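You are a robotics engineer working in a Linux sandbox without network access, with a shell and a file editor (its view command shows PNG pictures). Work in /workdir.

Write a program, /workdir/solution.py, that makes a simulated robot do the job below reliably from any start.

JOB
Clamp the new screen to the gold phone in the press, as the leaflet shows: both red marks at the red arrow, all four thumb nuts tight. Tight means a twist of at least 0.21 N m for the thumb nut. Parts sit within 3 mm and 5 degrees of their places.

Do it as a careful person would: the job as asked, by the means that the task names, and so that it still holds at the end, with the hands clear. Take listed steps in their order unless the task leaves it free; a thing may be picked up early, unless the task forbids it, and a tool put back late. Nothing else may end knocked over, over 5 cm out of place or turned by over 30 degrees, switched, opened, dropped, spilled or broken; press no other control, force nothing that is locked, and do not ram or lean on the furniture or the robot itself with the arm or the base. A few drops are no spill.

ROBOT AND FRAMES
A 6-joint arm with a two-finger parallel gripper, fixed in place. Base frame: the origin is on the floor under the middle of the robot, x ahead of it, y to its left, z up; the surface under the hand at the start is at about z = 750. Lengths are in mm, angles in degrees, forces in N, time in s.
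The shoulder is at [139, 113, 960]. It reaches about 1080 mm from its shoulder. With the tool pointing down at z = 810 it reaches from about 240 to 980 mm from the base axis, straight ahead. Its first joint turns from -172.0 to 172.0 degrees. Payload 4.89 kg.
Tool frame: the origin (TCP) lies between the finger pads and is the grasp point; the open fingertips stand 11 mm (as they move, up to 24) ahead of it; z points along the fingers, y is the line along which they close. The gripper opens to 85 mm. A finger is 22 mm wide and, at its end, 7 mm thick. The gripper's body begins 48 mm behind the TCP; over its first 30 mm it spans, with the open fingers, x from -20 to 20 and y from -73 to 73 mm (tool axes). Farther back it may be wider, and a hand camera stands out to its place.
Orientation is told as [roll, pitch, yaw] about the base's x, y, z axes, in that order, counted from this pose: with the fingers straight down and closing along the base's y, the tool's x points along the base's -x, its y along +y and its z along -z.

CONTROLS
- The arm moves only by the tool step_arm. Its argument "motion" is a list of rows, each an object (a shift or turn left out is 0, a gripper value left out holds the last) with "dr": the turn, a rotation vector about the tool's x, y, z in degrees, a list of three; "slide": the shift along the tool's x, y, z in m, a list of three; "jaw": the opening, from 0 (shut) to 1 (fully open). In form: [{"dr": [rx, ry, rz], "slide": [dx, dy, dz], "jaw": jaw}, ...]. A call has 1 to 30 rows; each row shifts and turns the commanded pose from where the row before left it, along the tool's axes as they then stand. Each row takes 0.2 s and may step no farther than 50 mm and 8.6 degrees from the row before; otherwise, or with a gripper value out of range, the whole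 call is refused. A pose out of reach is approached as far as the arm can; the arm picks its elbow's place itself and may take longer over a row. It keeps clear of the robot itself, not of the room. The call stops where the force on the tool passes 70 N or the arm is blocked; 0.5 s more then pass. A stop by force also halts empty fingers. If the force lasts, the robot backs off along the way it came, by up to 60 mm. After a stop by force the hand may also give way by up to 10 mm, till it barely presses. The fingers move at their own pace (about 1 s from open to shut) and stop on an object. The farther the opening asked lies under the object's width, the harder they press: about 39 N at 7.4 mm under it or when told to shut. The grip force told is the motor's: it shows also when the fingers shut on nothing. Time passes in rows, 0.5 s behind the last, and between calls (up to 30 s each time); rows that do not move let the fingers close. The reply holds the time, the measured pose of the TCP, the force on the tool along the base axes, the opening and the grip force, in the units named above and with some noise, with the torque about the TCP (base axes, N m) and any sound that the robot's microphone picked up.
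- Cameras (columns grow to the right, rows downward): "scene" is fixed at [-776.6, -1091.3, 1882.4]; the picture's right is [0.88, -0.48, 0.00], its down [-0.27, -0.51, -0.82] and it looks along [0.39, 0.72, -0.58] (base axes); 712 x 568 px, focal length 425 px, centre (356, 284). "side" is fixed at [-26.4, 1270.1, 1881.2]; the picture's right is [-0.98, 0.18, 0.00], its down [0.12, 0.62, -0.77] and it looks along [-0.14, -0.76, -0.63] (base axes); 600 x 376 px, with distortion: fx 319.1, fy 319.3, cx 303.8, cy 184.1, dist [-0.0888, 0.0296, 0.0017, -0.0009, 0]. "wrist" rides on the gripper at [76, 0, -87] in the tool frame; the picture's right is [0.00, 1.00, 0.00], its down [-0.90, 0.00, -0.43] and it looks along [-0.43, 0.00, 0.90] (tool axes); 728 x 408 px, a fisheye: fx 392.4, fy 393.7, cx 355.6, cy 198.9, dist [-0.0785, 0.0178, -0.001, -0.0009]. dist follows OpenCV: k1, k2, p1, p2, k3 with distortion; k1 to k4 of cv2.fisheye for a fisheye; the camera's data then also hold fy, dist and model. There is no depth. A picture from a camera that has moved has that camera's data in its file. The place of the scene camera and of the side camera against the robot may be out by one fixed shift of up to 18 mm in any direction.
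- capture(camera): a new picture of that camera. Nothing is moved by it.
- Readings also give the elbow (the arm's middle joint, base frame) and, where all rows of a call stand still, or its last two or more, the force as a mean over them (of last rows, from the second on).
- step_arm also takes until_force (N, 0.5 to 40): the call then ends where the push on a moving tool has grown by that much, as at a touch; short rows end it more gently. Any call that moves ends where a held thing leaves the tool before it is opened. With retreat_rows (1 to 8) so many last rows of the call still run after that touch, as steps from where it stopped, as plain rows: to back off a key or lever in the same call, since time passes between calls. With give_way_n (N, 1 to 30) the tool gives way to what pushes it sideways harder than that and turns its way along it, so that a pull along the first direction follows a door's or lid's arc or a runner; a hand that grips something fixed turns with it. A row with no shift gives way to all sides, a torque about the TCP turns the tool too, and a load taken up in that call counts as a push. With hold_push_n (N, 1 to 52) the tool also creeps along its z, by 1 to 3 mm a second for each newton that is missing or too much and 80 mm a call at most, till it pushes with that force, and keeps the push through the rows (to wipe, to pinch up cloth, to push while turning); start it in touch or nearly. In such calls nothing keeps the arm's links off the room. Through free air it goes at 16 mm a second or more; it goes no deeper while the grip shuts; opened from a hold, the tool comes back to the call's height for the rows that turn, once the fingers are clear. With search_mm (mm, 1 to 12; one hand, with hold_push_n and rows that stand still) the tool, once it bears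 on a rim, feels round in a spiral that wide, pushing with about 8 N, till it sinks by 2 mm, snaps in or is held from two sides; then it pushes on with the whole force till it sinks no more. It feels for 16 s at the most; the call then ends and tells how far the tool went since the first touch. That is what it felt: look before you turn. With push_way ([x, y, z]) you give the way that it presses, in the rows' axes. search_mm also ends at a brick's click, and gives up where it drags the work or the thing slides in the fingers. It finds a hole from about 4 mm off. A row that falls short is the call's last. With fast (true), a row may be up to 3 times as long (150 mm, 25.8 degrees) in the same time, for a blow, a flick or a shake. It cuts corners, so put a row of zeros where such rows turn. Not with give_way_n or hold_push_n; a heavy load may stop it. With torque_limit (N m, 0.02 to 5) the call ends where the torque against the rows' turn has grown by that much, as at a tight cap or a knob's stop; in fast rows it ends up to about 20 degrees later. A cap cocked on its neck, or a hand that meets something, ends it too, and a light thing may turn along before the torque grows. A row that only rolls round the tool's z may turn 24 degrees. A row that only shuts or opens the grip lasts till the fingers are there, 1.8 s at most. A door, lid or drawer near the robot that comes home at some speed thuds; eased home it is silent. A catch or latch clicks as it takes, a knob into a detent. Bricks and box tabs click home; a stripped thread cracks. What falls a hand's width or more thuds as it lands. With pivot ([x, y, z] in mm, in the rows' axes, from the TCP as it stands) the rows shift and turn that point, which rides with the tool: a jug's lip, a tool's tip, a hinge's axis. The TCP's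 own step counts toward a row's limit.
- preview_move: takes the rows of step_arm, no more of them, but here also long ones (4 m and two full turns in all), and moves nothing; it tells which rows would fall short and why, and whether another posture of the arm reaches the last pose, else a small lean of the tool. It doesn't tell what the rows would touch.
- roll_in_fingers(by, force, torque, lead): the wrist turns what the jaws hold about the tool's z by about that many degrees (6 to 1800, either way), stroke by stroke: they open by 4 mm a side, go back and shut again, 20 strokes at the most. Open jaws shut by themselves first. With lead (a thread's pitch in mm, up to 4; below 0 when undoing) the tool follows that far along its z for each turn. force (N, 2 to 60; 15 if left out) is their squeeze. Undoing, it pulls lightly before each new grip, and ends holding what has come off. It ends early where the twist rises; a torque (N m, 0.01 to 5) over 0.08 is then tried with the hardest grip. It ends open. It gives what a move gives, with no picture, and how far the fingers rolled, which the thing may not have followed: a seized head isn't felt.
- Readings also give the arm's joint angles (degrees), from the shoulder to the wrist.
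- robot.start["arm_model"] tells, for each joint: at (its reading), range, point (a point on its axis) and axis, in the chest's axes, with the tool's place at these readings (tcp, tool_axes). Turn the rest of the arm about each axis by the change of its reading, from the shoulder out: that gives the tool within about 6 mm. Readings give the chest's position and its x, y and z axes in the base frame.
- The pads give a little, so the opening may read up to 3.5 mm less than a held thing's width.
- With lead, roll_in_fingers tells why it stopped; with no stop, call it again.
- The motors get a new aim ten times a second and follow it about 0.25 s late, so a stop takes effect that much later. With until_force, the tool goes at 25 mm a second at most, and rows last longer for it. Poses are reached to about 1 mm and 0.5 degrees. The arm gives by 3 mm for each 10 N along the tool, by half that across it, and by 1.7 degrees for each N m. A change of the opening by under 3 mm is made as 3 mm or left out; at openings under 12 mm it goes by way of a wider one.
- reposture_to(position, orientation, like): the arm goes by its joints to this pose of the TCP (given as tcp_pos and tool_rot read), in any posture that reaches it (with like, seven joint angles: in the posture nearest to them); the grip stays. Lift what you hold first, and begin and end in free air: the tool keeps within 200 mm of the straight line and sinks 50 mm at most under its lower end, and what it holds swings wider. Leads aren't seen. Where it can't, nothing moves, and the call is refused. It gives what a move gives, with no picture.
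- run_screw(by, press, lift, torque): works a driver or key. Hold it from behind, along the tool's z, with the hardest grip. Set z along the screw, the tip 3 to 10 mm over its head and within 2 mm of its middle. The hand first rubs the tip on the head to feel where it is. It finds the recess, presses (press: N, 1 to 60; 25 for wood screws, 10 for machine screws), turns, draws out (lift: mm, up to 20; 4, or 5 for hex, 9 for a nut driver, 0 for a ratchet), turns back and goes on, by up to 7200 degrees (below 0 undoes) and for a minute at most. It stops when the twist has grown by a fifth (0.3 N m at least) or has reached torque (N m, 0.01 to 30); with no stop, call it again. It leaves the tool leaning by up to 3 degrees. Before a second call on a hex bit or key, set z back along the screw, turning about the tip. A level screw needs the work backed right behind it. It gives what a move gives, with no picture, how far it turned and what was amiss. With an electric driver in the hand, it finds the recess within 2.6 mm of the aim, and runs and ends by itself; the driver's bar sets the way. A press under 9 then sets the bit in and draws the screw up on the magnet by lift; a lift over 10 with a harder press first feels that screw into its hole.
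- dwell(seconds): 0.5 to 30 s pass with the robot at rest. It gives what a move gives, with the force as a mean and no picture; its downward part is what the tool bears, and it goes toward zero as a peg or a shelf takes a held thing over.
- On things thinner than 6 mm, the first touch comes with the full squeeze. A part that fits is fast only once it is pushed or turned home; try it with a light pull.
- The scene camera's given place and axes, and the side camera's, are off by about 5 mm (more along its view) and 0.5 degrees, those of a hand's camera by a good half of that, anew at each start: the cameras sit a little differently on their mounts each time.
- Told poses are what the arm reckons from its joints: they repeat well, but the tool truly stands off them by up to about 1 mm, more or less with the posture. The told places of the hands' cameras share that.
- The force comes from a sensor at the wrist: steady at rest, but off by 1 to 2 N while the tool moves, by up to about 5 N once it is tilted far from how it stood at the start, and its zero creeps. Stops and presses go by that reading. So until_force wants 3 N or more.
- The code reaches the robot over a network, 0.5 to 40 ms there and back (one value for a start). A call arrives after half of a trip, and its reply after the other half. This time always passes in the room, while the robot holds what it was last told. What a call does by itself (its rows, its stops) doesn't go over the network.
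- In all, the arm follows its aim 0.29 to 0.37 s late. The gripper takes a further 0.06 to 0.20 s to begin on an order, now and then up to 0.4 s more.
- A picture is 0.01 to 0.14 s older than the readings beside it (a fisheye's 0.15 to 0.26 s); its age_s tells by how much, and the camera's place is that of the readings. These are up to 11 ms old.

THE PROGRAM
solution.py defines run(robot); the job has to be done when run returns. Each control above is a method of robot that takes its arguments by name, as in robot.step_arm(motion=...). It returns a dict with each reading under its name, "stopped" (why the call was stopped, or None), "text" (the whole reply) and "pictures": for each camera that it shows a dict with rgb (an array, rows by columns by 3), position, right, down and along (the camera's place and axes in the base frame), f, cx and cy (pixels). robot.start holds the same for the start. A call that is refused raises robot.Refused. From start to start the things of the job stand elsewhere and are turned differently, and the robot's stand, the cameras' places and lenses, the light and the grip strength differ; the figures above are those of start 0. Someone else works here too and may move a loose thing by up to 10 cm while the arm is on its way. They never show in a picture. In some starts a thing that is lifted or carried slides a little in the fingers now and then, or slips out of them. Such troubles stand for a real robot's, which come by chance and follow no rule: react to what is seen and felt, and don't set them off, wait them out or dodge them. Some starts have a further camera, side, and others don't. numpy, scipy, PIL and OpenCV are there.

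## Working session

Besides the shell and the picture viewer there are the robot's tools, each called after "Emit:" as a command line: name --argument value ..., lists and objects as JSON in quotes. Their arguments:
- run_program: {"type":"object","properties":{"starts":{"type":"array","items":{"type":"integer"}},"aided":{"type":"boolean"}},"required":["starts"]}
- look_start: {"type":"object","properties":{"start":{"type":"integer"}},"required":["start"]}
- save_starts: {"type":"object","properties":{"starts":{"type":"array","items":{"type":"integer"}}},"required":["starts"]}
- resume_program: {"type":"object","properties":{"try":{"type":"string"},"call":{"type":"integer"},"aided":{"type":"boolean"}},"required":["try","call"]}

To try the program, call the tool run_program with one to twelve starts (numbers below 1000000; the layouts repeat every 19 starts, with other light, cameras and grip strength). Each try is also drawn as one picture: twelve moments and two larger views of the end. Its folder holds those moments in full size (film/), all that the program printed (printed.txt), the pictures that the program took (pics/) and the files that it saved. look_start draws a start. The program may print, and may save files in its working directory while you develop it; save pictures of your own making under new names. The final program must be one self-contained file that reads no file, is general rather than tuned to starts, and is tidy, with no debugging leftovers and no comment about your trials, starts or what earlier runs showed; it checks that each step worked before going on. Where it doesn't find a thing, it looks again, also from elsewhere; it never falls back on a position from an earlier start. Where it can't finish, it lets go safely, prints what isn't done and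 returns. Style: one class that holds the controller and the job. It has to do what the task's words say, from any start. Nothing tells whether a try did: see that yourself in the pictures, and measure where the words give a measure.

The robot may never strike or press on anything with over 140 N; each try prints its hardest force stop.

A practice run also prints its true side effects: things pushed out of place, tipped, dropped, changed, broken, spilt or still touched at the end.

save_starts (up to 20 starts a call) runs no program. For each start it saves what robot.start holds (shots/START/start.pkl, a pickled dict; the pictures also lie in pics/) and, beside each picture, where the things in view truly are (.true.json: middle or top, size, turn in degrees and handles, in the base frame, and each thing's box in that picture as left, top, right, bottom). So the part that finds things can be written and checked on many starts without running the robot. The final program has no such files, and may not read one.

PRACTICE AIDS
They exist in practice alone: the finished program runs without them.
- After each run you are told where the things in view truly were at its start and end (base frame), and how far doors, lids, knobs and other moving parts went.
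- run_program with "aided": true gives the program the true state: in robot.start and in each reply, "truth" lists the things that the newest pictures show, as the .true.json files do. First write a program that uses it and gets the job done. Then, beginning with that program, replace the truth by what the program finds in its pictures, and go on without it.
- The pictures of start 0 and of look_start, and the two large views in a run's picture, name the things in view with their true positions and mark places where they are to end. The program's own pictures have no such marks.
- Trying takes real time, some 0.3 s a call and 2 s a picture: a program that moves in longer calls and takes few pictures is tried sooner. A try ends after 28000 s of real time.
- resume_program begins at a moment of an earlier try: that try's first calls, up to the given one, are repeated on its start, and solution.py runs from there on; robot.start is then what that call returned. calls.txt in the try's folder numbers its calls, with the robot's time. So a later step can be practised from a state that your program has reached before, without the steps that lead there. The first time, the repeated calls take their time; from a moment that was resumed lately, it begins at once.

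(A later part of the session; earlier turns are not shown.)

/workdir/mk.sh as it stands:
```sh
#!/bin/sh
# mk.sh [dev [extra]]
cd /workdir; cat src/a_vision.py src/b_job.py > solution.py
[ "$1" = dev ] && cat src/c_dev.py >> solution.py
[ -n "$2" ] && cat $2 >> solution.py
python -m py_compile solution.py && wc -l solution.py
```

View /workdir/runs/045_start41/film.png

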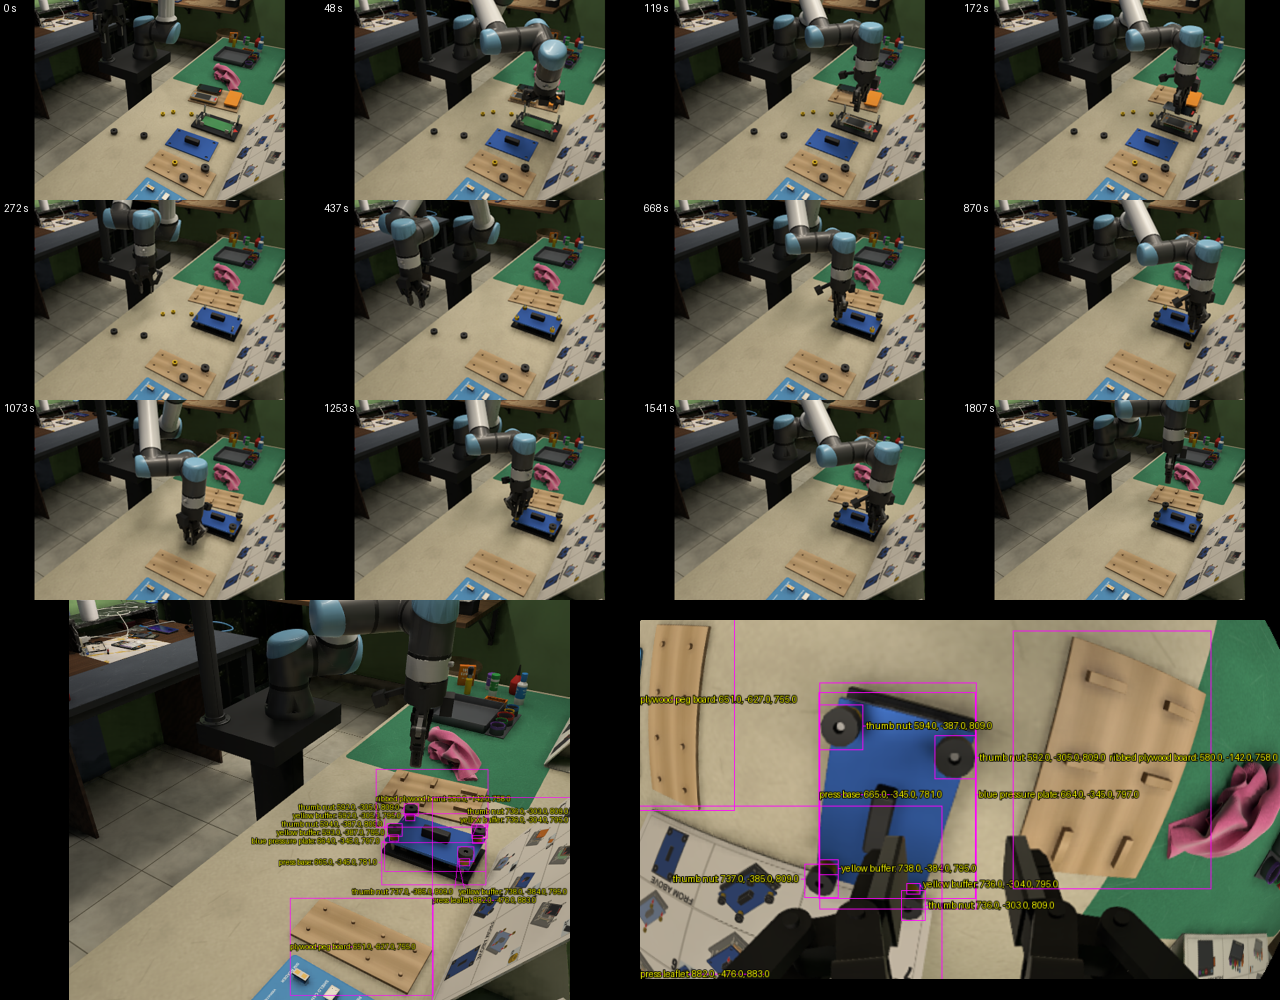

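```bash
cd /workdir && ./mk.sh dev
```

```text
1444 solution.py
```

Emit:
run_program --starts '[48,49,50,51,52,53,54,55,56,57,58,59]' --aided true

```text
start 48: the program ran to its end; ended at 1638 s after 1208 calls; force stops 0; side effects: none; picture: runs/046_start48/film.png
truly, at the start (base frame, mm): press base middle [570.0, -156.0, 781.0], turned -99.0 degrees; gold phone body middle [473.0, -19.0, 770.0], turned -94.0 degrees; new screen middle [480.0, 71.0, 767.0], turned -94.0 degrees; orange foam pad middle [601.0, 17.0, 770.0], turned -4.0 degrees; blue pressure plate middle [357.0, -232.0, 764.0], turned -176.0 degrees; yellow buffer middle [521.0, -283.0, 756.0], turned -97.0 degrees; yellow buffer middle [444.0, -388.0, 762.0], turned -117.0 degrees; yellow buffer middle [626.0, -378.0, 762.0], turned -167.0 degrees; yellow buffer middle [656.0, -263.0, 756.0], turned -59.0 degrees; thumb nut middle [376.0, -454.0, 757.0], turned -129.0 degrees; thumb nut middle [518.0, -450.0, 763.0], turned -90.0 degrees; thumb nut middle [575.0, -450.0, 763.0], turned -90.0 degrees; thumb nut middle [705.0, -364.0, 757.0], turned -139.0 degrees; sim reader middle [511.0, -541.0, 765.0], turned -92.0 degrees; vibration motor middle [509.0, -603.0, 765.0], turned -92.0 degrees
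truly, at the end (base frame, mm): press base middle [570.0, -155.0, 781.0], turned -100.0 degrees; gold phone body middle [571.0, -155.0, 770.0], turned -100.0 degrees; new screen middle [571.0, -156.0, 774.0], turned -100.0 degrees; orange foam pad middle [570.0, -155.0, 779.0], turned 80.0 degrees; blue pressure plate middle [570.0, -155.0, 797.0], turned -101.0 degrees; yellow buffer middle [634.0, -208.0, 795.0], turned 65.0 degrees; yellow buffer middle [506.0, -102.0, 795.0], turned -63.0 degrees; yellow buffer middle [648.0, -127.0, 795.0], turned 87.0 degrees; yellow buffer middle [492.0, -182.0, 795.0], turned 20.0 degrees; thumb nut middle [506.0, -102.0, 809.0], turned -121.0 degrees; thumb nut middle [634.0, -208.0, 809.0], turned 62.0 degrees; thumb nut middle [492.0, -183.0, 809.0], turned -20.0 degrees; thumb nut middle [648.0, -127.0, 809.0], turned 14.0 degrees; ribbed plywood board middle [524.0, 23.0, 758.0], turned -94.0 degrees; press leaflet middle [832.0, -86.0, 883.0], turned -82.0 degrees; plywood peg board middle [547.0, -423.0, 755.0], turned -90.0 degrees
The screen is clamped to the phone.
END t=1638 real=2096 cpu=109

start 49: the program ran to its end; ended at 1741 s after 1299 calls; force stops 0; side effects: none; picture: runs/046_start49/film.png
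truly, at the start (base frame, mm): press base middle [572.0, -344.0, 781.0], turned -90.0 degrees; gold phone body middle [482.0, -211.0, 770.0], turned -98.0 degrees; new screen middle [495.0, -121.0, 767.0], turned -98.0 degrees; orange foam pad middle [612.0, -184.0, 770.0], turned -8.0 degrees; blue pressure plate middle [531.0, -475.0, 764.0], turned -88.0 degrees; yellow buffer middle [738.0, -706.0, 756.0], turned -31.0 degrees; yellow buffer middle [391.0, -443.0, 756.0], turned 38.0 degrees; yellow buffer middle [386.0, -643.0, 756.0], turned -67.0 degrees; yellow buffer middle [839.0, -564.0, 756.0], turned -57.0 degrees; thumb nut middle [397.0, -535.0, 757.0], turned -15.0 degrees; thumb nut middle [481.0, -593.0, 763.0], turned 145.0 degrees; thumb nut middle [607.0, -582.0, 763.0], turned 52.0 degrees; thumb nut middle [792.0, -557.0, 757.0], turned -115.0 degrees; plywood peg board middle [551.0, -627.0, 755.0], turned -90.0 degrees; sim reader middle [511.0, -741.0, 765.0], turned -92.0 degrees
truly, at the end (base frame, mm): press base middle [573.0, -344.0, 781.0], turned -91.0 degrees; gold phone body middle [573.0, -343.0, 770.0], turned -91.0 degrees; new screen middle [573.0, -343.0, 774.0], turned -91.0 degrees; orange foam pad middle [572.0, -343.0, 779.0], turned 89.0 degrees; blue pressure plate middle [572.0, -343.0, 797.0], turned -91.0 degrees; yellow buffer middle [644.0, -386.0, 795.0], turned 147.0 degrees; yellow buffer middle [645.0, -304.0, 795.0], turned -148.0 degrees; thumb nut middle [646.0, -304.0, 809.0], turned -137.0 degrees; thumb nut middle [500.0, -383.0, 809.0], turned -110.0 degrees; thumb nut middle [644.0, -386.0, 809.0], turned -133.0 degrees; thumb nut middle [502.0, -301.0, 809.0], turned -94.0 degrees; ribbed plywood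 board middle [535.0, -173.0, 758.0], turned -98.0 degrees; press leaflet middle [841.0, -300.0, 883.0], turned -97.0 degrees; plywood peg board middle [553.0, -627.0, 755.0], turned -90.0 degrees; pink cloth middle [445.0, 58.0, 772.0], its own corners [[403.0, 158.0, 751.0], [405.0, 72.0, 751.0], [507.0, -42.0, 751.0], [511.0, 87.0, 751.0]], 24% lying open
The screen is clamped to the phone.
END t=1741 real=2119 cpu=107

start 50: the program ran to its end; ended at 1596 s after 1217 calls; force stops 0; side effects: none; picture: runs/046_start50/film.png
truly, at the start (base frame, mm): press base middle [658.0, -200.0, 781.0], turned -90.0 degrees; gold phone body middle [549.0, -59.0, 770.0], turned -99.0 degrees; new screen middle [562.0, 30.0, 767.0], turned -99.0 degrees; orange foam pad middle [679.0, -33.0, 770.0], turned -9.0 degrees; blue pressure plate middle [701.0, -338.0, 764.0], turned -89.0 degrees; yellow buffer middle [882.0, -514.0, 756.0], turned 73.0 degrees; yellow buffer middle [511.0, -259.0, 756.0], turned 21.0 degrees; yellow buffer middle [842.0, -414.0, 756.0], turned -16.0 degrees; yellow buffer middle [778.0, -84.0, 756.0], turned 159.0 degrees; thumb nut middle [450.0, -333.0, 757.0], turned -111.0 degrees; thumb nut middle [541.0, -499.0, 763.0], turned 34.0 degrees; thumb nut middle [632.0, -451.0, 763.0], turned 46.0 degrees; thumb nut middle [763.0, -507.0, 757.0], turned 122.0 degrees; plywood peg board middle [617.0, -488.0, 755.0], turned -92.0 degrees; ribbed plywood board middle [602.0, -21.0, 758.0], turned -99.0 degrees
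truly, at the end (base frame, mm): press base middle [658.0, -200.0, 781.0], turned -90.0 degrees; gold phone body middle [659.0, -201.0, 770.0], turned -90.0 degrees; new screen middle [658.0, -201.0, 774.0], turned -90.0 degrees; orange foam pad middle [658.0, -200.0, 779.0], turned 90.0 degrees; blue pressure plate middle [658.0, -200.0, 797.0], turned -90.0 degrees; yellow buffer middle [586.0, -159.0, 795.0], turned 62.0 degrees; yellow buffer middle [730.0, -241.0, 795.0], turned 111.0 degrees; yellow buffer middle [731.0, -159.0, 795.0], turned 8.0 degrees; thumb nut middle [730.0, -241.0, 809.0], turned 59.0 degrees; thumb nut middle [730.0, -159.0, 809.0], turned -75.0 degrees; thumb nut middle [586.0, -241.0, 809.0], turned 114.0 degrees; thumb nut middle [586.0, -159.0, 809.0], turned 133.0 degrees; ribbed plywood board middle [602.0, -21.0, 758.0], turned -99.0 degrees; press leaflet middle [934.0, -155.0, 883.0], turned -94.0 degrees; plywood peg board middle [617.0, -488.0, 755.0], turned -92.0 degrees; pink cloth middle [545.0, 208.0, 772.0], its own corners [[503.0, 308.0, 751.0], [505.0, 222.0, 751.0], [607.0, 108.0, 751.0], [611.0, 238.0, 751.0]], 24% lying open
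The screen is clamped to the phone.
END t=1596 real=1969 cpu=104

start 51: the program ran to its end; ended at 1691 s after 1242 calls; force stops 0; side effects: none; picture: runs/046_start51/film.png
truly, at the start (base frame, mm): press base middle [635.0, -306.0, 781.0], turned -95.0 degrees; gold phone body middle [536.0, -150.0, 770.0], turned -82.0 degrees; new screen middle [523.0, -61.0, 767.0], turned -82.0 degrees; orange foam pad middle [653.0, -88.0, 770.0], turned 8.0 degrees; blue pressure plate middle [613.0, -437.0, 764.0], turned -90.0 degrees; yellow buffer middle [543.0, -603.0, 762.0], turned -146.0 degrees; yellow buffer middle [446.0, -368.0, 756.0], turned -86.0 degrees; yellow buffer middle [355.0, -471.0, 756.0], turned 108.0 degrees; yellow buffer middle [459.0, -424.0, 756.0], turned 145.0 degrees; thumb nut middle [411.0, -677.0, 757.0], turned -64.0 degrees; thumb nut middle [562.0, -528.0, 763.0], turned 55.0 degrees; thumb nut middle [597.0, -600.0, 763.0], turned -2.0 degrees; thumb nut middle [781.0, -639.0, 757.0], turned -74.0 degrees; pink cloth middle [495.0, 108.0, 772.0], its own corners [[453.0, 208.0, 751.0], [455.0, 122.0, 751.0], [557.0, 8.0, 751.0], [561.0, 138.0, 751.0]], 24% lying open; ribbed plywood board middle [576.0, -99.0, 758.0], turned -82.0 degrees; press leaflet middle [870.0, -295.0, 883.0], turned -89.0 degrees
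truly, at the end (base frame, mm): press base middle [634.0, -306.0, 781.0], turned -95.0 degrees; gold phone body middle [635.0, -306.0, 770.0], turned -95.0 degrees; new screen middle [635.0, -306.0, 774.0], turned -95.0 degrees; orange foam pad middle [635.0, -306.0, 779.0], turned 85.0 degrees; blue pressure plate middle [634.0, -305.0, 797.0], turned -95.0 degrees; yellow buffer middle [558.0, -341.0, 795.0], turned -87.0 degrees; yellow buffer middle [710.0, -272.0, 795.0], turned -178.0 degrees; yellow buffer middle [566.0, -259.0, 795.0], turned 143.0 degrees; yellow buffer middle [702.0, -353.0, 795.0], turned 14.0 degrees; thumb nut middle [703.0, -353.0, 809.0], turned 177.0 degrees; thumb nut middle [559.0, -340.0, 809.0], turned 129.0 degrees; thumb nut middle [710.0, -271.0, 809.0], turned -171.0 degrees; thumb nut middle [566.0, -259.0, 809.0], turned -50.0 degrees; ribbed plywood board middle [576.0, -99.0, 758.0], turned -82.0 degrees; press leaflet middle [870.0, -295.0, 883.0], turned -89.0 degrees; plywood peg board middle [601.0, -577.0, 755.0], turned -90.0 degrees
The screen is clamped to the phone.
END t=1691 real=2103 cpu=107

start 52: the program ran to its end; ended at 1126 s after 795 calls; force stops 0; side effects: none; picture: runs/046_start52/film.png
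truly, at the start (base frame, mm): press base middle [629.0, -296.0, 781.0], turned -87.0 degrees; gold phone body middle [508.0, -148.0, 770.0], turned -95.0 degrees; new screen middle [516.0, -58.0, 767.0], turned -95.0 degrees; orange foam pad middle [636.0, -115.0, 770.0], turned -5.0 degrees; blue pressure plate middle [401.0, -353.0, 764.0], turned -108.0 degrees; yellow buffer middle [778.0, -651.0, 756.0], turned 83.0 degrees; yellow buffer middle [356.0, -599.0, 756.0], turned -45.0 degrees; yellow buffer middle [638.0, -479.0, 756.0], turned -129.0 degrees; yellow buffer middle [663.0, -546.0, 762.0], turned -177.0 degrees; thumb nut middle [450.0, -558.0, 757.0], turned -37.0 degrees; thumb nut middle [573.0, -604.0, 763.0], turned -90.0 degrees; thumb nut middle [630.0, -604.0, 763.0], turned -90.0 degrees; thumb nut middle [698.0, -607.0, 764.0], turned -123.0 degrees; ribbed plywood board middle [559.0, -107.0, 758.0], turned -95.0 degrees; press leaflet middle [868.0, -339.0, 883.0], turned -94.0 degrees; pink cloth middle [495.0, 108.0, 772.0], its own corners [[453.0, 208.0, 751.0], [455.0, 122.0, 751.0], [557.0, 8.0, 751.0], [561.0, 138.0, 751.0]], 24% lying open
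truly, at the end (base frame, mm): press base middle [628.0, -295.0, 781.0], turned -86.0 degrees; gold phone body middle [627.0, -295.0, 770.0], turned -86.0 degrees; new screen middle [627.0, -295.0, 774.0], turned -86.0 degrees; orange foam pad middle [628.0, -295.0, 780.0], turned 94.0 degrees; blue pressure plate middle [628.0, -295.0, 797.0], turned -85.0 degrees; yellow buffer middle [553.0, -259.0, 795.0], turned 87.0 degrees; yellow buffer middle [559.0, -341.0, 795.0], turned -36.0 degrees; thumb nut middle [748.0, -267.0, 763.0], turned -21.0 degrees; thumb nut middle [696.0, -249.0, 809.0], turned 3.0 degrees; thumb nut middle [559.0, -341.0, 809.0], turned -160.0 degrees; thumb nut middle [702.0, -331.0, 810.0], turned -61.0 degrees; press leaflet middle [868.0, -339.0, 883.0], turned -94.0 degrees; ribbed plywood board middle [559.0, -107.0, 758.0], turned -95.0 degrees; plywood peg board middle [601.0, -577.0, 755.0], turned -90.0 degrees; rear camera middle [673.0, -695.0, 766.0], turned -92.0 degrees; shield can middle [617.0, -693.0, 764.0], turned -92.0 degrees
Stopped: no thumb nut could be found and taken up.
Not done: thumb nuts, tightening.
END t=1126 real=1402 cpu=124

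start 53: the program ran to its end; ended at 1667 s after 1238 calls; force stops 0; side effects: none; picture: runs/046_start53/film.png
truly, at the start (base frame, mm): press base middle [678.0, -187.0, 781.0], turned -92.0 degrees; gold phone body middle [620.0, -63.0, 770.0], turned -78.0 degrees; new screen middle [601.0, 25.0, 767.0], turned -78.0 degrees; orange foam pad middle [733.0, 8.0, 770.0], turned 12.0 degrees; blue pressure plate middle [649.0, -351.0, 764.0], turned -89.0 degrees; yellow buffer middle [775.0, -368.0, 756.0], turned 73.0 degrees; yellow buffer middle [576.0, -443.0, 762.0], turned -170.0 degrees; yellow buffer middle [548.0, -220.0, 756.0], turned -86.0 degrees; yellow buffer middle [515.0, -301.0, 756.0], turned 46.0 degrees; thumb nut middle [495.0, -544.0, 757.0], turned -15.0 degrees; thumb nut middle [589.0, -508.0, 763.0], turned 50.0 degrees; thumb nut middle [686.0, -521.0, 763.0], turned 31.0 degrees; thumb nut middle [801.0, -525.0, 757.0], turned -61.0 degrees; ribbed plywood board middle [656.0, -9.0, 758.0], turned -78.0 degrees; pink cloth middle [545.0, 208.0, 772.0], its own corners [[503.0, 308.0, 751.0], [505.0, 222.0, 751.0], [607.0, 108.0, 751.0], [611.0, 237.0, 751.0]], 24% lying open
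truly, at the end (base frame, mm): press base middle [678.0, -187.0, 781.0], turned -93.0 degrees; gold phone body middle [677.0, -187.0, 770.0], turned -93.0 degrees; new screen middle [677.0, -187.0, 774.0], turned -93.0 degrees; orange foam pad middle [677.0, -186.0, 779.0], turned 87.0 degrees; blue pressure plate middle [678.0, -187.0, 797.0], turned -93.0 degrees; yellow buffer middle [747.0, -232.0, 795.0], turned -146.0 degrees; yellow buffer middle [752.0, -150.0, 795.0], turned -57.0 degrees; thumb nut middle [747.0, -232.0, 809.0], turned 113.0 degrees; thumb nut middle [752.0, -150.0, 809.0], turned -123.0 degrees; thumb nut middle [604.0, -224.0, 809.0], turned 101.0 degrees; thumb nut middle [608.0, -142.0, 809.0], turned -71.0 degrees; ribbed plywood board middle [656.0, -9.0, 758.0], turned -78.0 degrees; press leaflet middle [913.0, -221.0, 883.0], turned -90.0 degrees; plywood peg board middle [651.0, -477.0, 755.0], turned -90.0 degrees; pink cloth middle [545.0, 208.0, 772.0], its own corners [[503.0, 308.0, 751.0], [505.0, 222.0, 751.0], [607.0, 108.0, 751.0], [611.0, 237.0, 751.0]], 24% lying open
The screen is clamped to the phone.
END t=1667 real=2145 cpu=108

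start 54: the program ran to its end; ended at 1621 s after 1287 calls; force stops 0; side effects: none; picture: runs/046_start54/film.png
truly, at the start (base frame, mm): press base middle [398.0, -180.0, 781.0], turned 11.0 degrees; gold phone body middle [577.0, -154.0, 770.0], turned -87.0 degrees; new screen middle [572.0, -64.0, 767.0], turned -87.0 degrees; orange foam pad middle [699.0, -102.0, 770.0], turned 3.0 degrees; blue pressure plate middle [584.0, -315.0, 764.0], turned -148.0 degrees; yellow buffer middle [804.0, -565.0, 756.0], turned -141.0 degrees; yellow buffer middle [403.0, -400.0, 756.0], turned 83.0 degrees; yellow buffer middle [846.0, -527.0, 756.0], turned 77.0 degrees; yellow buffer middle [460.0, -532.0, 756.0], turned -147.0 degrees; thumb nut middle [509.0, -507.0, 764.0], turned -162.0 degrees; thumb nut middle [580.0, -566.0, 763.0], turned -90.0 degrees; thumb nut middle [637.0, -566.0, 763.0], turned -90.0 degrees; thumb nut middle [716.0, -443.0, 757.0], turned -32.0 degrees
truly, at the end (base frame, mm): press base middle [397.0, -179.0, 781.0], turned 10.0 degrees; gold phone body middle [398.0, -179.0, 770.0], turned 11.0 degrees; new screen middle [398.0, -180.0, 774.0], turned 11.0 degrees; orange foam pad middle [397.0, -180.0, 779.0], turned 10.0 degrees; blue pressure plate middle [398.0, -180.0, 797.0], turned -170.0 degrees; yellow buffer middle [370.0, -257.0, 795.0], turned -2.0 degrees; yellow buffer middle [450.0, -243.0, 795.0], turned -115.0 degrees; yellow buffer middle [424.0, -101.0, 795.0], turned 107.0 degrees; yellow buffer middle [344.0, -115.0, 795.0], turned -137.0 degrees; thumb nut middle [370.0, -257.0, 809.0], turned -80.0 degrees; thumb nut middle [451.0, -242.0, 809.0], turned 68.0 degrees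; thumb nut middle [425.0, -101.0, 809.0], turned -154.0 degrees; thumb nut middle [344.0, -116.0, 809.0], turned -63.0 degrees; ribbed plywood board middle [621.0, -106.0, 758.0], turned -87.0 degrees; plywood peg board middle [609.0, -539.0, 755.0], turned -90.0 degrees
The screen is clamped to the phone.
END t=1621 real=2064 cpu=108

start 55: the program ran to its end; ended at 1552 s after 1212 calls; force stops 0; side effects: none; picture: runs/046_start55/film.png
truly, at the start (base frame, mm): press base middle [551.0, -252.0, 781.0], turned -88.0 degrees; gold phone body middle [471.0, -128.0, 770.0], turned -93.0 degrees; new screen middle [475.0, -38.0, 767.0], turned -93.0 degrees; orange foam pad middle [598.0, -89.0, 770.0], turned -3.0 degrees; blue pressure plate middle [558.0, -390.0, 764.0], turned -88.0 degrees; yellow buffer middle [402.0, -299.0, 756.0], turned -18.0 degrees; yellow buffer middle [702.0, -189.0, 756.0], turned 127.0 degrees; yellow buffer middle [772.0, -572.0, 756.0], turned -41.0 degrees; yellow buffer middle [329.0, -574.0, 756.0], turned 155.0 degrees; thumb nut middle [337.0, -519.0, 757.0], turned -98.0 degrees; thumb nut middle [523.0, -554.0, 763.0], turned -90.0 degrees; thumb nut middle [581.0, -469.0, 760.0], turned -68.0 degrees; thumb nut middle [699.0, -493.0, 757.0], turned 46.0 degrees; pink cloth middle [445.0, 158.0, 772.0], its own corners [[403.0, 258.0, 751.0], [405.0, 172.0, 751.0], [507.0, 58.0, 751.0], [511.0, 188.0, 751.0]], 24% lying open; ribbed plywood board middle [520.0, -85.0, 758.0], turned -93.0 degrees
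truly, at the end (base frame, mm): press base middle [551.0, -252.0, 781.0], turned -88.0 degrees; gold phone body middle [551.0, -253.0, 770.0], turned -88.0 degrees; new screen middle [549.0, -253.0, 775.0], turned -88.0 degrees; orange foam pad middle [550.0, -252.0, 780.0], turned 92.0 degrees; blue pressure plate middle [552.0, -252.0, 798.0], turned -88.0 degrees; yellow buffer middle [624.0, -290.0, 795.0], turned -174.0 degrees; thumb nut middle [478.0, -213.0, 811.0], turned 136.0 degrees; thumb nut middle [622.0, -209.0, 809.0], turned -172.0 degrees; thumb nut middle [624.0, -291.0, 809.0], turned -167.0 degrees; thumb nut middle [480.0, -295.0, 811.0], turned -41.0 degrees; ribbed plywood board middle [520.0, -85.0, 758.0], turned -93.0 degrees; plywood peg board middle [551.0, -527.0, 755.0], turned -90.0 degrees; press leaflet middle [837.0, -295.0, 883.0], turned -90.0 degrees; pink cloth middle [445.0, 158.0, 772.0], its own corners [[403.0, 258.0, 751.0], [405.0, 172.0, 751.0], [507.0, 58.0, 751.0], [511.0, 188.0, 751.0]], 24% lying open
The screen is clamped to the phone.
END t=1552 real=2058 cpu=108

start 56: the program ran to its end; ended at 1568 s after 1243 calls; force stops 0; side effects: none; picture: runs/046_start56/film.png
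truly, at the start (base frame, mm): press base middle [587.0, -241.0, 781.0], turned -98.0 degrees; gold phone body middle [451.0, -86.0, 770.0], turned -102.0 degrees; new screen middle [470.0, 2.0, 767.0], turned -102.0 degrees; orange foam pad middle [582.0, -68.0, 770.0], turned -12.0 degrees; blue pressure plate middle [560.0, -402.0, 764.0], turned -90.0 degrees; yellow buffer middle [371.0, -264.0, 756.0], turned 177.0 degrees; yellow buffer middle [422.0, -559.0, 756.0], turned -88.0 degrees; yellow buffer middle [328.0, -368.0, 756.0], turned -43.0 degrees; yellow buffer middle [543.0, -491.0, 762.0], turned -10.0 degrees; thumb nut middle [465.0, -554.0, 763.0], turned -90.0 degrees; thumb nut middle [523.0, -569.0, 764.0], turned -143.0 degrees; thumb nut middle [643.0, -541.0, 764.0], turned -114.0 degrees; thumb nut middle [692.0, -481.0, 757.0], turned -106.0 degrees; plywood peg board middle [551.0, -527.0, 755.0], turned -90.0 degrees; sim reader middle [511.0, -641.0, 765.0], turned -92.0 degrees; shield can middle [567.0, -643.0, 764.0], turned -92.0 degrees
truly, at the end (base frame, mm): press base middle [587.0, -241.0, 781.0], turned -98.0 degrees; gold phone body middle [587.0, -242.0, 770.0], turned -98.0 degrees; new screen middle [587.0, -242.0, 774.0], turned -98.0 degrees; orange foam pad middle [587.0, -241.0, 779.0], turned 82.0 degrees; blue pressure plate middle [587.0, -240.0, 797.0], turned -98.0 degrees; yellow buffer middle [663.0, -210.0, 795.0], turned 168.0 degrees; yellow buffer middle [509.0, -271.0, 795.0], turned 42.0 degrees; yellow buffer middle [653.0, -291.0, 795.0], turned 124.0 degrees; thumb nut middle [510.0, -271.0, 809.0], turned -13.0 degrees; thumb nut middle [664.0, -210.0, 809.0], turned 94.0 degrees; thumb nut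 middle [652.0, -291.0, 809.0], turned 111.0 degrees; thumb nut middle [521.0, -190.0, 809.0], turned -118.0 degrees; ribbed plywood board middle [506.0, -52.0, 758.0], turned -102.0 degrees; press leaflet middle [836.0, -172.0, 883.0], turned -90.0 degrees; plywood peg board middle [551.0, -527.0, 755.0], turned -90.0 degrees; pink cloth middle [445.0, 158.0, 772.0], its own corners [[403.0, 258.0, 751.0], [405.0, 172.0, 751.0], [507.0, 58.0, 751.0], [511.0, 187.0, 751.0]], 24% lying open
The screen is clamped to the phone.
END t=1568 real=2101 cpu=105

start 57: the program ran to its end; ended at 1671 s after 1264 calls; force stops 0; side effects: none; picture: runs/046_start57/film.png
truly, at the start (base frame, mm): press base middle [605.0, -148.0, 781.0], turned -82.0 degrees; gold phone body middle [557.0, -7.0, 770.0], turned -85.0 degrees; new screen middle [549.0, 82.0, 767.0], turned -85.0 degrees; orange foam pad middle [678.0, 48.0, 770.0], turned 5.0 degrees; blue pressure plate middle [595.0, -302.0, 764.0], turned -90.0 degrees; yellow buffer middle [740.0, -395.0, 756.0], turned -109.0 degrees; yellow buffer middle [615.0, -394.0, 762.0], turned -26.0 degrees; yellow buffer middle [427.0, -111.0, 756.0], turned 132.0 degrees; yellow buffer middle [408.0, -249.0, 756.0], turned 0.0 degrees; thumb nut middle [511.0, -421.0, 763.0], turned 89.0 degrees; thumb nut middle [572.0, -454.0, 763.0], turned -90.0 degrees; thumb nut middle [629.0, -454.0, 763.0], turned -90.0 degrees; thumb nut middle [832.0, -491.0, 757.0], turned -172.0 degrees; plywood peg board middle [601.0, -427.0, 755.0], turned -90.0 degrees; sim reader middle [561.0, -541.0, 765.0], turned -92.0 degrees; shield can middle [617.0, -543.0, 764.0], turned -92.0 degrees
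truly, at the end (base frame, mm): press base middle [604.0, -148.0, 781.0], turned -82.0 degrees; gold phone body middle [605.0, -148.0, 770.0], turned -82.0 degrees; new screen middle [606.0, -148.0, 774.0], turned -82.0 degrees; orange foam pad middle [604.0, -148.0, 779.0], turned 98.0 degrees; blue pressure plate middle [605.0, -148.0, 797.0], turned -82.0 degrees; yellow buffer middle [681.0, -179.0, 795.0], turned 81.0 degrees; thumb nut middle [528.0, -117.0, 809.0], turned 142.0 degrees; thumb nut middle [670.0, -97.0, 809.0], turned -170.0 degrees; thumb nut middle [539.0, -198.0, 809.0], turned 2.0 degrees; thumb nut middle [681.0, -179.0, 809.0], turned -100.0 degrees; ribbed plywood board middle [600.0, 42.0, 758.0], turned -85.0 degrees; plywood peg board middle [601.0, -427.0, 755.0], turned -90.0 degrees; press leaflet middle [886.0, -221.0, 883.0], turned -92.0 degrees; pink cloth middle [495.0, 258.0, 772.0], its own corners [[453.0, 358.0, 751.0], [455.0, 272.0, 751.0], [557.0, 158.0, 751.0], [561.0, 287.0, 751.0]], 24% lying open
The screen is clamped to the phone.
END t=1671 real=2095 cpu=113

start 58: the program ran to its end; ended at 1419 s after 1080 calls; force stops 0; side effects: none; picture: runs/046_start58/film.png
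truly, at the start (base frame, mm): press base middle [589.0, -249.0, 781.0], turned -100.0 degrees; gold phone body middle [462.0, -115.0, 770.0], turned -88.0 degrees; new screen middle [459.0, -25.0, 767.0], turned -88.0 degrees; orange foam pad middle [585.0, -65.0, 770.0], turned 2.0 degrees; blue pressure plate middle [558.0, -390.0, 764.0], turned -88.0 degrees; yellow buffer middle [332.0, -495.0, 756.0], turned -39.0 degrees; yellow buffer middle [269.0, -399.0, 756.0], turned -93.0 degrees; yellow buffer middle [547.0, -472.0, 759.0], turned 46.0 degrees; yellow buffer middle [449.0, -251.0, 756.0], turned -124.0 degrees; thumb nut middle [420.0, -396.0, 757.0], turned -110.0 degrees; thumb nut middle [516.0, -555.0, 763.0], turned -90.0 degrees; thumb nut middle [573.0, -555.0, 763.0], turned -90.0 degrees; thumb nut middle [647.0, -553.0, 763.0], turned 24.0 degrees; pink cloth middle [445.0, 158.0, 772.0], its own corners [[403.0, 258.0, 751.0], [405.0, 172.0, 751.0], [507.0, 58.0, 751.0], [511.0, 188.0, 751.0]], 24% lying open; ribbed plywood board middle [507.0, -68.0, 758.0], turned -88.0 degrees
truly, at the end (base frame, mm): press base middle [589.0, -249.0, 781.0], turned -101.0 degrees; gold phone body middle [590.0, -249.0, 770.0], turned -101.0 degrees; new screen middle [588.0, -248.0, 775.0], turned -101.0 degrees; orange foam pad middle [589.0, -248.0, 780.0], turned 79.0 degrees; blue pressure plate middle [589.0, -249.0, 798.0], turned -100.0 degrees; yellow buffer middle [653.0, -302.0, 795.0], turned -109.0 degrees; yellow buffer middle [668.0, -221.0, 795.0], turned 86.0 degrees; thumb nut middle [511.0, -276.0, 811.0], turned -168.0 degrees; thumb nut middle [667.0, -222.0, 809.0], turned -163.0 degrees; thumb nut middle [526.0, -195.0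, 811.0], turned 129.0 degrees; thumb nut middle [652.0, -302.0, 809.0], turned 120.0 degrees; ribbed plywood board middle [507.0, -68.0, 758.0], turned -88.0 degrees; press leaflet middle [813.0, -330.0, 883.0], turned -90.0 degrees; plywood peg board middle [545.0, -529.0, 755.0], turned -90.0 degrees; pink cloth middle [445.0, 158.0, 772.0], its own corners [[403.0, 258.0, 751.0], [405.0, 172.0, 751.0], [507.0, 58.0, 751.0], [511.0, 188.0, 751.0]], 24% lying open
The screen is clamped to the phone.
END t=1419 real=1985 cpu=104

start 59: the program ran to its end; ended at 1402 s after 1053 calls; force stops 0; side effects: none; picture: runs/046_start59/film.png
truly, at the start (base frame, mm): press base middle [585.0, -72.0, 781.0], turned -2.0 degrees; gold phone body middle [510.0, 114.0, 770.0], turned -95.0 degrees; new screen middle [518.0, 204.0, 767.0], turned -95.0 degrees; orange foam pad middle [638.0, 147.0, 770.0], turned -5.0 degrees; blue pressure plate middle [342.0, -161.0, 764.0], turned 138.0 degrees; yellow buffer middle [436.0, -13.0, 756.0], turned 118.0 degrees; yellow buffer middle [621.0, -311.0, 762.0], turned 97.0 degrees; yellow buffer middle [507.0, -222.0, 756.0], turned 148.0 degrees; yellow buffer middle [662.0, -223.0, 756.0], turned -135.0 degrees; thumb nut middle [460.0, -376.0, 763.0], turned 20.0 degrees; thumb nut middle [533.0, -369.0, 763.0], turned -54.0 degrees; thumb nut middle [580.0, -354.0, 763.0], turned -90.0 degrees; thumb nut middle [697.0, -440.0, 757.0], turned 164.0 degrees; plywood peg board middle [551.0, -327.0, 755.0], turned -90.0 degrees; sim reader middle [511.0, -441.0, 765.0], turned -92.0 degrees; shield can middle [567.0, -443.0, 764.0], turned -92.0 degrees
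truly, at the end (base frame, mm): press base middle [585.0, -73.0, 781.0], turned -2.0 degrees; gold phone body middle [585.0, -72.0, 770.0], turned -1.0 degrees; new screen middle [586.0, -74.0, 775.0], turned -1.0 degrees; orange foam pad middle [584.0, -73.0, 780.0], turned 178.0 degrees; blue pressure plate middle [585.0, -72.0, 798.0], turned 179.0 degrees; yellow buffer middle [627.0, -1.0, 795.0], turned -37.0 degrees; yellow buffer middle [624.0, -145.0, 798.0], turned -38.0 degrees; yellow buffer middle [545.0, 1.0, 795.0], turned -170.0 degrees; thumb nut middle [542.0, -143.0, 811.0], turned -4.0 degrees; thumb nut middle [628.0, -2.0, 809.0], turned -113.0 degrees; thumb nut middle [624.0, -146.0, 811.0], turned 12.0 degrees; thumb nut middle [546.0, 1.0, 809.0], turned 147.0 degrees; plywood peg board middle [551.0, -327.0, 755.0], turned -90.0 degrees; press leaflet middle [808.0, -20.0, 883.0], turned -88.0 degrees; sim reader middle [511.0, -441.0, 765.0], turned -92.0 degrees; shield can middle [567.0, -443.0, 764.0], turned -92.0 degrees
The screen is clamped to the phone.
END t=1402 real=1784 cpu=107
```

```bash
cd /workdir; for s in 55 58 59 48; do echo == $s; sed -n '/> fit_flat (screen/,/> fit_flat (foam/p' runs/046_start$s/trace.txt | grep "check_grip\|push\|set_down\|track (screen\|locate" | cut -c1-215; done
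```

```text
== 55
      locate  -> P<475.8 -37.7 765.1 y-3.0 t0.1> TRUE[[475.0, -38.0] z[766.0, 769.0] y-3 t0] #26
      locate  -> P<476.1 -37.5 764.7 y-3.1 t0.4> TRUE[[475.0, -38.0] z[766.0, 769.0] y-3 t0] #27
      check_grip  -> True gap 54.4 f18 grip [ 0.71 -0.34 18.12] [ 0.01 -0.17 -0.15] at P<474.8 -37.8 839.4 y-3.5 t0.1> TRUE[[475.0, -38.0] z[839.0, 842.0] y-3 t0] #28
    check_grip  -> True gap 54.4 f18 grip [ 0.71 -0.34 18.12] [ 0.01 -0.17 -0.15] at P<546.7 -143.7 849.9 y1.8 t0.4> TRUE[[547.0, -144.0] z[850.0, 853.0] y2 t0] #29
    > set_down (P<550.8 -252.4 772.4 y1.9 t0.0>) t=155
      check_grip  -> True gap 54.4 f17 grip [-0.68  0.2  18.99] [ 0.03  0.08 -0.1 ] at P<551.8 -251.6 785.0 y1.9 t0.5> TRUE[[550.0, -252.0] z[786.0, 789.0] y2 t0] #30
      push False T<550.4 -252.6 795.3 y2.0 t0.1> gap 54.4 TRUE[[549.0, -253.0] z[777.0, 780.0] y2 t0]
    set_down (P<550.8 -252.4 772.4 y1.9 t0.0>) -> True T<550.4 -252.6 795.3 y2.0 t0.1> F[0.2, 0.8, 1.0]TRUE[[549.0, -253.0] z[777.0, 780.0] y2 t0]
  track (screen P<550.9 -252.6 772.4 y1.9 t0.0> (view31 view32)) -> P<550.9 -252.8 772.0 y1.7 t0.7> TRUE[[549.0, -253.0] z[773.0, 778.0] y2 t1] #32
== 58
      locate  -> P<459.1 -25.1 765.4 y2.3 t0.2> TRUE[[459.0, -25.0] z[766.0, 769.0] y2 t0] #25
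      locate  -> P<459.2 -24.7 765.7 y2.2 t0.5> TRUE[[459.0, -25.0] z[766.0, 769.0] y2 t0] #26
      check_grip  -> True gap 54.4 f18 grip [-0.31 -0.06 18.55] [ 0.05  0.18 -0.36] at P<459.4 -24.4 839.9 y2.3 t0.2> TRUE[[458.0, -25.0] z[839.0, 842.0] y2 t0] #27
    check_grip  -> True gap 54.4 f18 grip [-1.03  0.27 17.9 ] [ 0.19  1.34 -0.16] at P<608.9 -141.8 850.1 y-10.5 t1.2> TRUE[[607.0, -142.0] z[849.0, 852.0] y-10 t0] #28
    > set_down (P<589.3 -248.4 772.9 y-10.7 t0.0>) t=157
      check_grip  -> True gap 54.4 f19 grip [-0.21  0.45 18.58] [ 0.23 -0.01 -0.36] at P<588.3 -248.3 786.4 y-10.8 t1.1> TRUE[[587.0, -249.0] z[785.0, 790.0] y-11 t1] #29
      push False T<588.5 -248.4 795.5 y-10.4 t0.2> gap 54.4 TRUE[[588.0, -249.0] z[776.0, 779.0] y-11 t0]
    set_down (P<589.3 -248.4 772.9 y-10.7 t0.0>) -> True T<588.5 -248.4 795.5 y-10.4 t0.2> F[1.3, 0.7, 1.2]TRUE[[588.0, -249.0] z[776.0, 779.0] y-11 t0]
  track (screen P<589.5 -248.1 772.9 y-10.6 t0.0> (view30 view31)) -> P<588.5 -248.0 774.2 y-10.9 t0.9> TRUE[[588.0, -249.0] z[773.0, 778.0] y-11 t1] #31
== 59
      locate  -> P<517.9 204.3 764.4 y-5.5 t0.3> TRUE[[518.0, 204.0] z[766.0, 769.0] y-5 t0] #25
      locate  -> P<517.8 204.1 764.9 y-5.5 t0.5> TRUE[[518.0, 204.0] z[766.0, 769.0] y-5 t0] #26
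      check_grip  -> True gap 54.5 f18 grip [-0.93  0.08 19.38] [0.02 0.19 0.04] at P<518.1 203.8 838.1 y-5.4 t0.2> TRUE[[518.0, 204.0] z[839.0, 842.0] y-5 t0] #27
    check_grip  -> True gap 54.5 f18 grip [-0.65  0.34 19.05] [ 0.06  0.28 -0.02] at P<476.5 -70.0 847.6 y88.4 t0.2> TRUE[[477.0, -70.0] z[848.0, 851.0] y88 t0] #28
    > set_down (P<585.3 -72.6 771.8 y88.4 t0.0>) t=156
      check_grip  -> True gap 54.5 f18 grip [-1.46  0.12 19.98] [ 0.04  0.5  -0.08] at P<585.6 -71.6 784.8 y88.3 t0.4> TRUE[[586.0, -73.0] z[786.0, 789.0] y88 t0] #29
      push False T<585.8 -74.5 795.1 y88.4 t0.7> gap 54.5 TRUE[[586.0, -74.0] z[776.0, 780.0] y88 t1]
    set_down (P<585.3 -72.6 771.8 y88.4 t0.0>) -> True T<585.8 -74.5 795.1 y88.4 t0.7> F[-0.7, 0.1, 1.3]TRUE[[586.0, -74.0] z[776.0, 780.0] y88 t1]
  track (screen P<585.6 -72.6 771.8 y88.4 t0.0> (view30 view31)) -> P<585.7 -73.8 772.8 y88.6 t0.6> TRUE[[586.0, -74.0] z[773.0, 778.0] y89 t1] #31
== 48
      locate  -> P<481.5 72.0 765.4 y-4.6 t0.5> TRUE[[480.0, 71.0] z[766.0, 769.0] y-4 t0] #28
      locate  -> P<481.1 71.6 766.2 y-4.5 t1.0> TRUE[[480.0, 71.0] z[766.0, 769.0] y-4 t0] #29
      check_grip  -> True gap 54.7 f18 grip [ 0.45  0.35 18.44] [-0.19  0.16 -0.26] at P<480.9 72.2 840.2 y-4.9 t0.4> TRUE[[480.0, 72.0] z[839.0, 842.0] y-5 t0] #30
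    check_grip  -> True gap 54.7 f18 grip [ 0.1   0.12 18.84] [-0.27  0.03 -0.4 ] at P<588.3 -49.7 850.1 y-9.7 t0.3> TRUE[[587.0, -50.0] z[849.0, 853.0] y-9 t0] #31
    > set_down (P<570.5 -156.3 773.2 y-9.6 t0.0>) t=175
      check_grip  -> True gap 54.7 f18 grip [ 0.12  0.29 19.17] [-0.25  0.09 -0.3 ] at P<570.5 -155.8 786.2 y-9.1 t0.1> TRUE[[569.0, -156.0] z[786.0, 789.0] y-9 t0] #32
      push False T<570.7 -156.4 795.2 y-9.3 t0.3> gap 54.7 TRUE[[569.0, -156.0] z[776.0, 779.0] y-9 t0]
    set_down (P<570.5 -156.3 773.2 y-9.6 t0.0>) -> True T<570.7 -156.4 795.2 y-9.3 t0.3> F[0.2, -0.1, 0.7]TRUE[[569.0, -156.0] z[776.0, 779.0] y-9 t0]
  track (screen P<570.1 -156.3 773.2 y-9.7 t0.0> (view33 view34)) -> P<571.8 -156.6 773.7 y-9.8 t0.8> TRUE[[571.0, -157.0] z[773.0, 776.0] y-10 t0] #34
```

```bash
cd /workdir && for s in 48 49 50 51 52 53 54 55 56 57 58 59; do echo "== $s: $(W=200 ./ev.sh 046_start$s | grep -v ': s[0-9]* take down $' | grep -v '^$' | tr '\n' '|' | cut -c1-900)"; done
```

```text
== 48: fit_flat (phone) t=59: s1 MOVE!T<473.8 -18.8 858.3 y-4.3>stopped in row 3: the held thing left the tool; t TAKE! take down |fit_nut (0) t=430: |fit_nut (1) t=583: |fit_ring (thumb nut 1) t=583: s3 take search search down |fit_nut (2) t=764: |fit_ring (thumb nut 2) t=764: s2 take search down |fit_nut (3) t=935: |fit_ring (thumb nut 3) t=935: s1 take search down |tighten  t=1099|
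== 49: fit_ring (buffer 2) t=333: s2 take aside take down |fit_ring (buffer 3) t=406: s1 MOVE!T<779.6 -625.8 865.4 y6.2 t31.5>None take aside take down |fit_nut (0) t=481: |fit_ring (thumb nut 0) t=481: s4 take search down |fit_nut (1) t=636: |fit_ring (thumb nut 1) t=636: s3 take search down |fit_nut (2) t=793: |fit_ring (thumb nut 2) t=793: s2 take search down |fit_nut (3) t=953: |fit_ring (thumb nut 3) t=953: s1 take aside take down |tighten  t=1133|
== 50: fit_ring (buffer 3) t=386: s1 take aside take down |fit_nut (0) t=454: |fit_nut (1) t=602: |fit_nut (2) t=752: |fit_nut (3) t=900: |tighten  t=1051|
== 51: fit_nut (0) t=418: |fit_ring (thumb nut 0) t=418: s4 take search down |fit_nut (1) t=575: |fit_ring (thumb nut 1) t=575: s3 take search down |fit_nut (2) t=734: |fit_ring (thumb nut 2) t=734: s2 take search down |fit_nut (3) t=903: |fit_ring (thumb nut 3) t=903: s1 take aside take down |tighten  t=1093|
== 52: fit_ring (buffer 3) t=374: s1 take aside take down |fit_nut (0) t=444: |fit_ring (thumb nut 0) t=444: s4 take search down on0 s3 take search down |fit_nut (1) t=652: |fit_ring (thumb nut 1) t=652: s2 take search down |fit_nut (2) t=807: |fit_ring (thumb nut 2) t=807: s1 take search down |fit_nut (3) t=969: |fit_ring (thumb nut 3) t=969: s0 s1 appr0 #121 |  fallen None [[748, -267] z[745, 781] y69 t90] #123 s1 appr0 #145 |  fallen None [[748, -267] z[745, 781] y69 t90] #147 |
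== 53: fit_nut (0) t=412: |fit_ring (thumb nut 0) t=412: s4 take search down |fit_nut (1) t=573: |fit_nut (2) t=721: |fit_ring (thumb nut 2) t=721: s2 take search down |fit_nut (3) t=897: |fit_ring (thumb nut 3) t=897: s1 take aside take search down |tighten  t=1087|
== 54: fit_flat (pressure plate) t=228: s1 take search down |fit_ring (buffer 2) t=351: s2 TAKE! take aside take down |fit_ring (buffer 3) t=443: s1 take aside take down |fit_nut (0) t=515: |fit_nut (1) t=658: |fit_ring (thumb nut 1) t=658: s3 take search down |fit_nut (2) t=809: |fit_nut (3) t=961: |tighten  t=1109|
== 55: fit_ring (buffer 0) t=242: s4 take down take down take down |fit_ring (buffer 1) t=346: s3 MOVE!T<329.9 -573.9 790.3 y-70.3>stopped in row 2: the held thing left the tool; TAKE! take down |fit_ring (buffer 3) t=448: s1 take aside take down |fit_nut (0) t=520: |fit_nut (1) t=662: |fit_nut (2) t=802: |fit_ring (thumb nut 2) t=802: s2 take search down |fit_nut (3) t=965: |fit_ring (thumb nut 3) t=965: s1 take search down |tighten  t=1099|
== 56: fit_nut (0) t=407: |fit_nut (1) t=550: |fit_ring (thumb nut 1) t=550: s3 take search down |fit_nut (2) t=709: |fit_nut (3) t=862: |fit_ring (thumb nut 3) t=862: s1 take search down |tighten  t=1012|
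== 57: fit_flat (screen) t=122: s2 MOVE!T<548.7 82.5 796.7 y4.8>stopped in row 3: the held thing left the tool; the TAKE! take down |fit_nut (0) t=428: |fit_nut (1) t=580: |fit_ring (thumb nut 1) t=580: s3 take search down |fit_nut (2) t=735: |fit_ring (thumb nut 2) t=735: s2 take aside take down |fit_nut (3) t=920: |tighten  t=1068|
== 58: fit_nut (0) t=428: |fit_ring (thumb nut 0) t=428: s4 take search down |fit_nut (1) t=584: |fit_nut (2) t=724: |fit_ring (thumb nut 2) t=724: s2 take search down |fit_nut (3) t=896: |tighten  t=1030|
== 59: fit_ring (buffer 3) t=369: s1 take down take down take down take down |fit_nut (0) t=500: |fit_nut (1) t=646: |fit_nut (2) t=781: |fit_nut (3) t=937: |tighten  t=1068|
```

```bash
cd /workdir && diff src/a_vision_v4.py src/a_vision.py | head -30; sed -n '/> fit_ring (buffer 3/,/> fit_nut/p' runs/046_start59/trace.txt | grep "push\|set_down\|ring_on\|take" | cut -c1-200; sed -n '/> fit_ring (buffer 0/,/> fit_ring (buffer 1/p' runs/046_start55/trace.txt | grep "push\|set_down\|ring_on\|take" | cut -c1-200
```

```text
141c141,142
< # seat it is aimed, with what push at most, and how far over the seat it may be let go (play).
---
> # seat it is aimed, with what push at most, how far over the seat it may be let go (play), and how far
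> # over it it may then appear to lie (slack).
148c149,150
<     width=59, opening=72, squeeze=54, tips=1.5, soft=False, seat=15.4, hover=32, beyond=5, push=4, play=6)
---
>     width=59, opening=72, squeeze=54, tips=1.5, soft=False,
>     seat=15.4, hover=32, beyond=5, push=4, play=6, slack=3.3)
150,152c152,153
<     rectangle(0, (119.3, 54.3), (8,), (16, 8), (0, 2.6), DARK),
<     rectangle(53, (7.5, 24.5), (2.5, 3), (2, 8), (2.6, 2.6), RED),
<     circle((-53.5, 0), 7.2, 8, (2.6, 2.6), LIGHT)],
---
>     rectangle(0, (119.3, 54.3), (8,), (16, 8), (0, 2.6), DARK)[:-8],  # glare may blur the unmarked end
>     rectangle(53, (7.5, 24.5), (2.5, 3), (2, 8), (2.6, 2.6), RED)],
154c155,156
<     width=54.3, opening=68, squeeze=51, tips=-0.7, soft=False, seat=22.5, hover=36, beyond=3, push=4, play=8)
---
>     width=54.3, opening=68, squeeze=51, tips=-0.7, soft=False,
>     seat=22.5, hover=36, beyond=3, push=4, play=8, slack=3.3)
158c160,161
<     width=58.6, opening=72, squeeze=50, tips=1.5, soft=True, seat=25.1, hover=38, beyond=3, push=4, play=6)
---
>     width=58.6, opening=72, squeeze=50, tips=1.5, soft=True,
>     seat=25.1, hover=38, beyond=3, push=4, play=6, slack=4.3)
164c167,168
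<     width=18, opening=40, squeeze=6, tips=9, soft=False, seat=33.1, hover=68, beyond=3, push=10, play=6)
---
    take  -> True 
    > set_down (P<541.6 -143.1 788.4 y58.8 t0.0>) t=395
      push False T<542.1 -141.8 827.9 y58.9 t0.7> gap 18.1 TRUE[[542.0, -142.0] z[799.0, 811.0] y-73 t1]
    set_down (P<541.6 -143.1 788.4 y58.8 t0.0>) -> True T<542.1 -141.8 827.9 y58.9 t0.7> F[-0.9, 0.9, 0.6]TRUE[[542.0, -142.0] z[799.0, 811.0] y-73 t1]
  ring_on (buffer 3) -> P<541.6 -142.5 798.8 y0.0 t0.0> 
  take  -> True 
    > set_down (P<541.9 -143.1 788.4 y58.3 t0.0>) t=426
      push False T<541.7 -142.3 829.1 y58.5 t0.1> gap 18.1 TRUE[[542.0, -142.0] z[799.0, 811.0] y15 t1]
    set_down (P<541.9 -143.1 788.4 y58.3 t0.0>) -> True T<541.7 -142.3 829.1 y58.5 t0.1> F[-0.4, 0.1, 0.2]TRUE[[542.0, -142.0] z[799.0, 811.0] y15 t1]
  ring_on (buffer 3) -> P<541.3 -142.9 800.0 y0.0 t0.0> 
  take  -> True 
    > set_down (P<541.6 -143.2 788.4 y58.8 t0.0>) t=457
      push False T<542.4 -142.6 830.5 y58.9 t0.5> gap 18.1 TRUE[[543.0, -142.0] z[799.0, 812.0] y107 t1]
    set_down (P<541.6 -143.2 788.4 y58.8 t0.0>) -> True T<542.4 -142.6 830.5 y58.9 t0.5> F[-0.4, 1.0, 0.0]TRUE[[543.0, -142.0] z[799.0, 812.0] y107 t1]
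  ring_on (buffer 3) -> P<542.4 -142.3 798.8 y0.0 t0.0> 
  take  -> True 
    > set_down (P<541.7 -143.5 788.4 y58.5 t0.0>) t=487
      push True T<542.5 -143.3 821.5 y58.5 t0.6> gap 18.1 TRUE[[543.0, -143.0] z[792.0, 804.0] y-163 t1]
    set_down (P<541.7 -143.5 788.4 y58.5 t0.0>) -> True T<542.5 -143.3 821.5 y58.5 t0.6> F[-0.7, 0.0, 0.1]TRUE[[543.0, -143.0] z[792.0, 804.0] y-163 t1]
  ring_on (buffer 3) -> P<542.4 -143.1 790.9 y0.0 t0.0> 
    take  -> True 
    > set_down (P<622.0 -208.5 789.0 y-148.4 t0.0>) t=269
      push True T<621.8 -208.9 824.7 y-148.6 t0.5> gap 16.4 TRUE[[621.0, -209.0] z[799.0, 811.0] y54 t1]
    set_down (P<622.0 -208.5 789.0 y-148.4 t0.0>) -> True T<621.8 -208.9 824.7 y-148.6 t0.5> F[-0.6, 1.1, 5.0]TRUE[[621.0, -209.0] z[799.0, 811.0] y54 t1]
  ring_on (buffer 0) -> P<621.4 -209.2 799.1 y0.0 t0.0> 
  take  -> True 
    > set_down (P<622.0 -208.6 789.0 y-148.6 t0.0>) t=302
      push False T<622.2 -209.2 828.7 y-148.4 t0.2> gap 18.0 TRUE[[622.0, -209.0] z[799.0, 811.0] y-61 t0]
    set_down (P<622.0 -208.6 789.0 y-148.6 t0.0>) -> True T<622.2 -209.2 828.7 y-148.4 t0.2> F[0.3, 0.9, 0.1]TRUE[[622.0, -209.0] z[799.0, 811.0] y-61 t0]
  ring_on (buffer 0) -> P<622.4 -209.2 799.3 y0.0 t0.0> 
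  take  -> True 
    > set_down (P<621.9 -208.2 789.0 y-148.6 t0.0>) t=334
      push True T<621.5 -208.5 823.3 y-148.5 t0.2> gap 17.2 TRUE[[621.0, -209.0] z[792.0, 805.0] y-176 t1]
    set_down (P<621.9 -208.2 789.0 y-148.6 t0.0>) -> True T<621.5 -208.5 823.3 y-148.5 t0.2> F[0.0, 0.6, 0.4]TRUE[[621.0, -209.0] z[792.0, 805.0] y-176 t1]
  ring_on (buffer 0) -> P<622.2 -208.5 789.5 y0.0 t0.0> 
```

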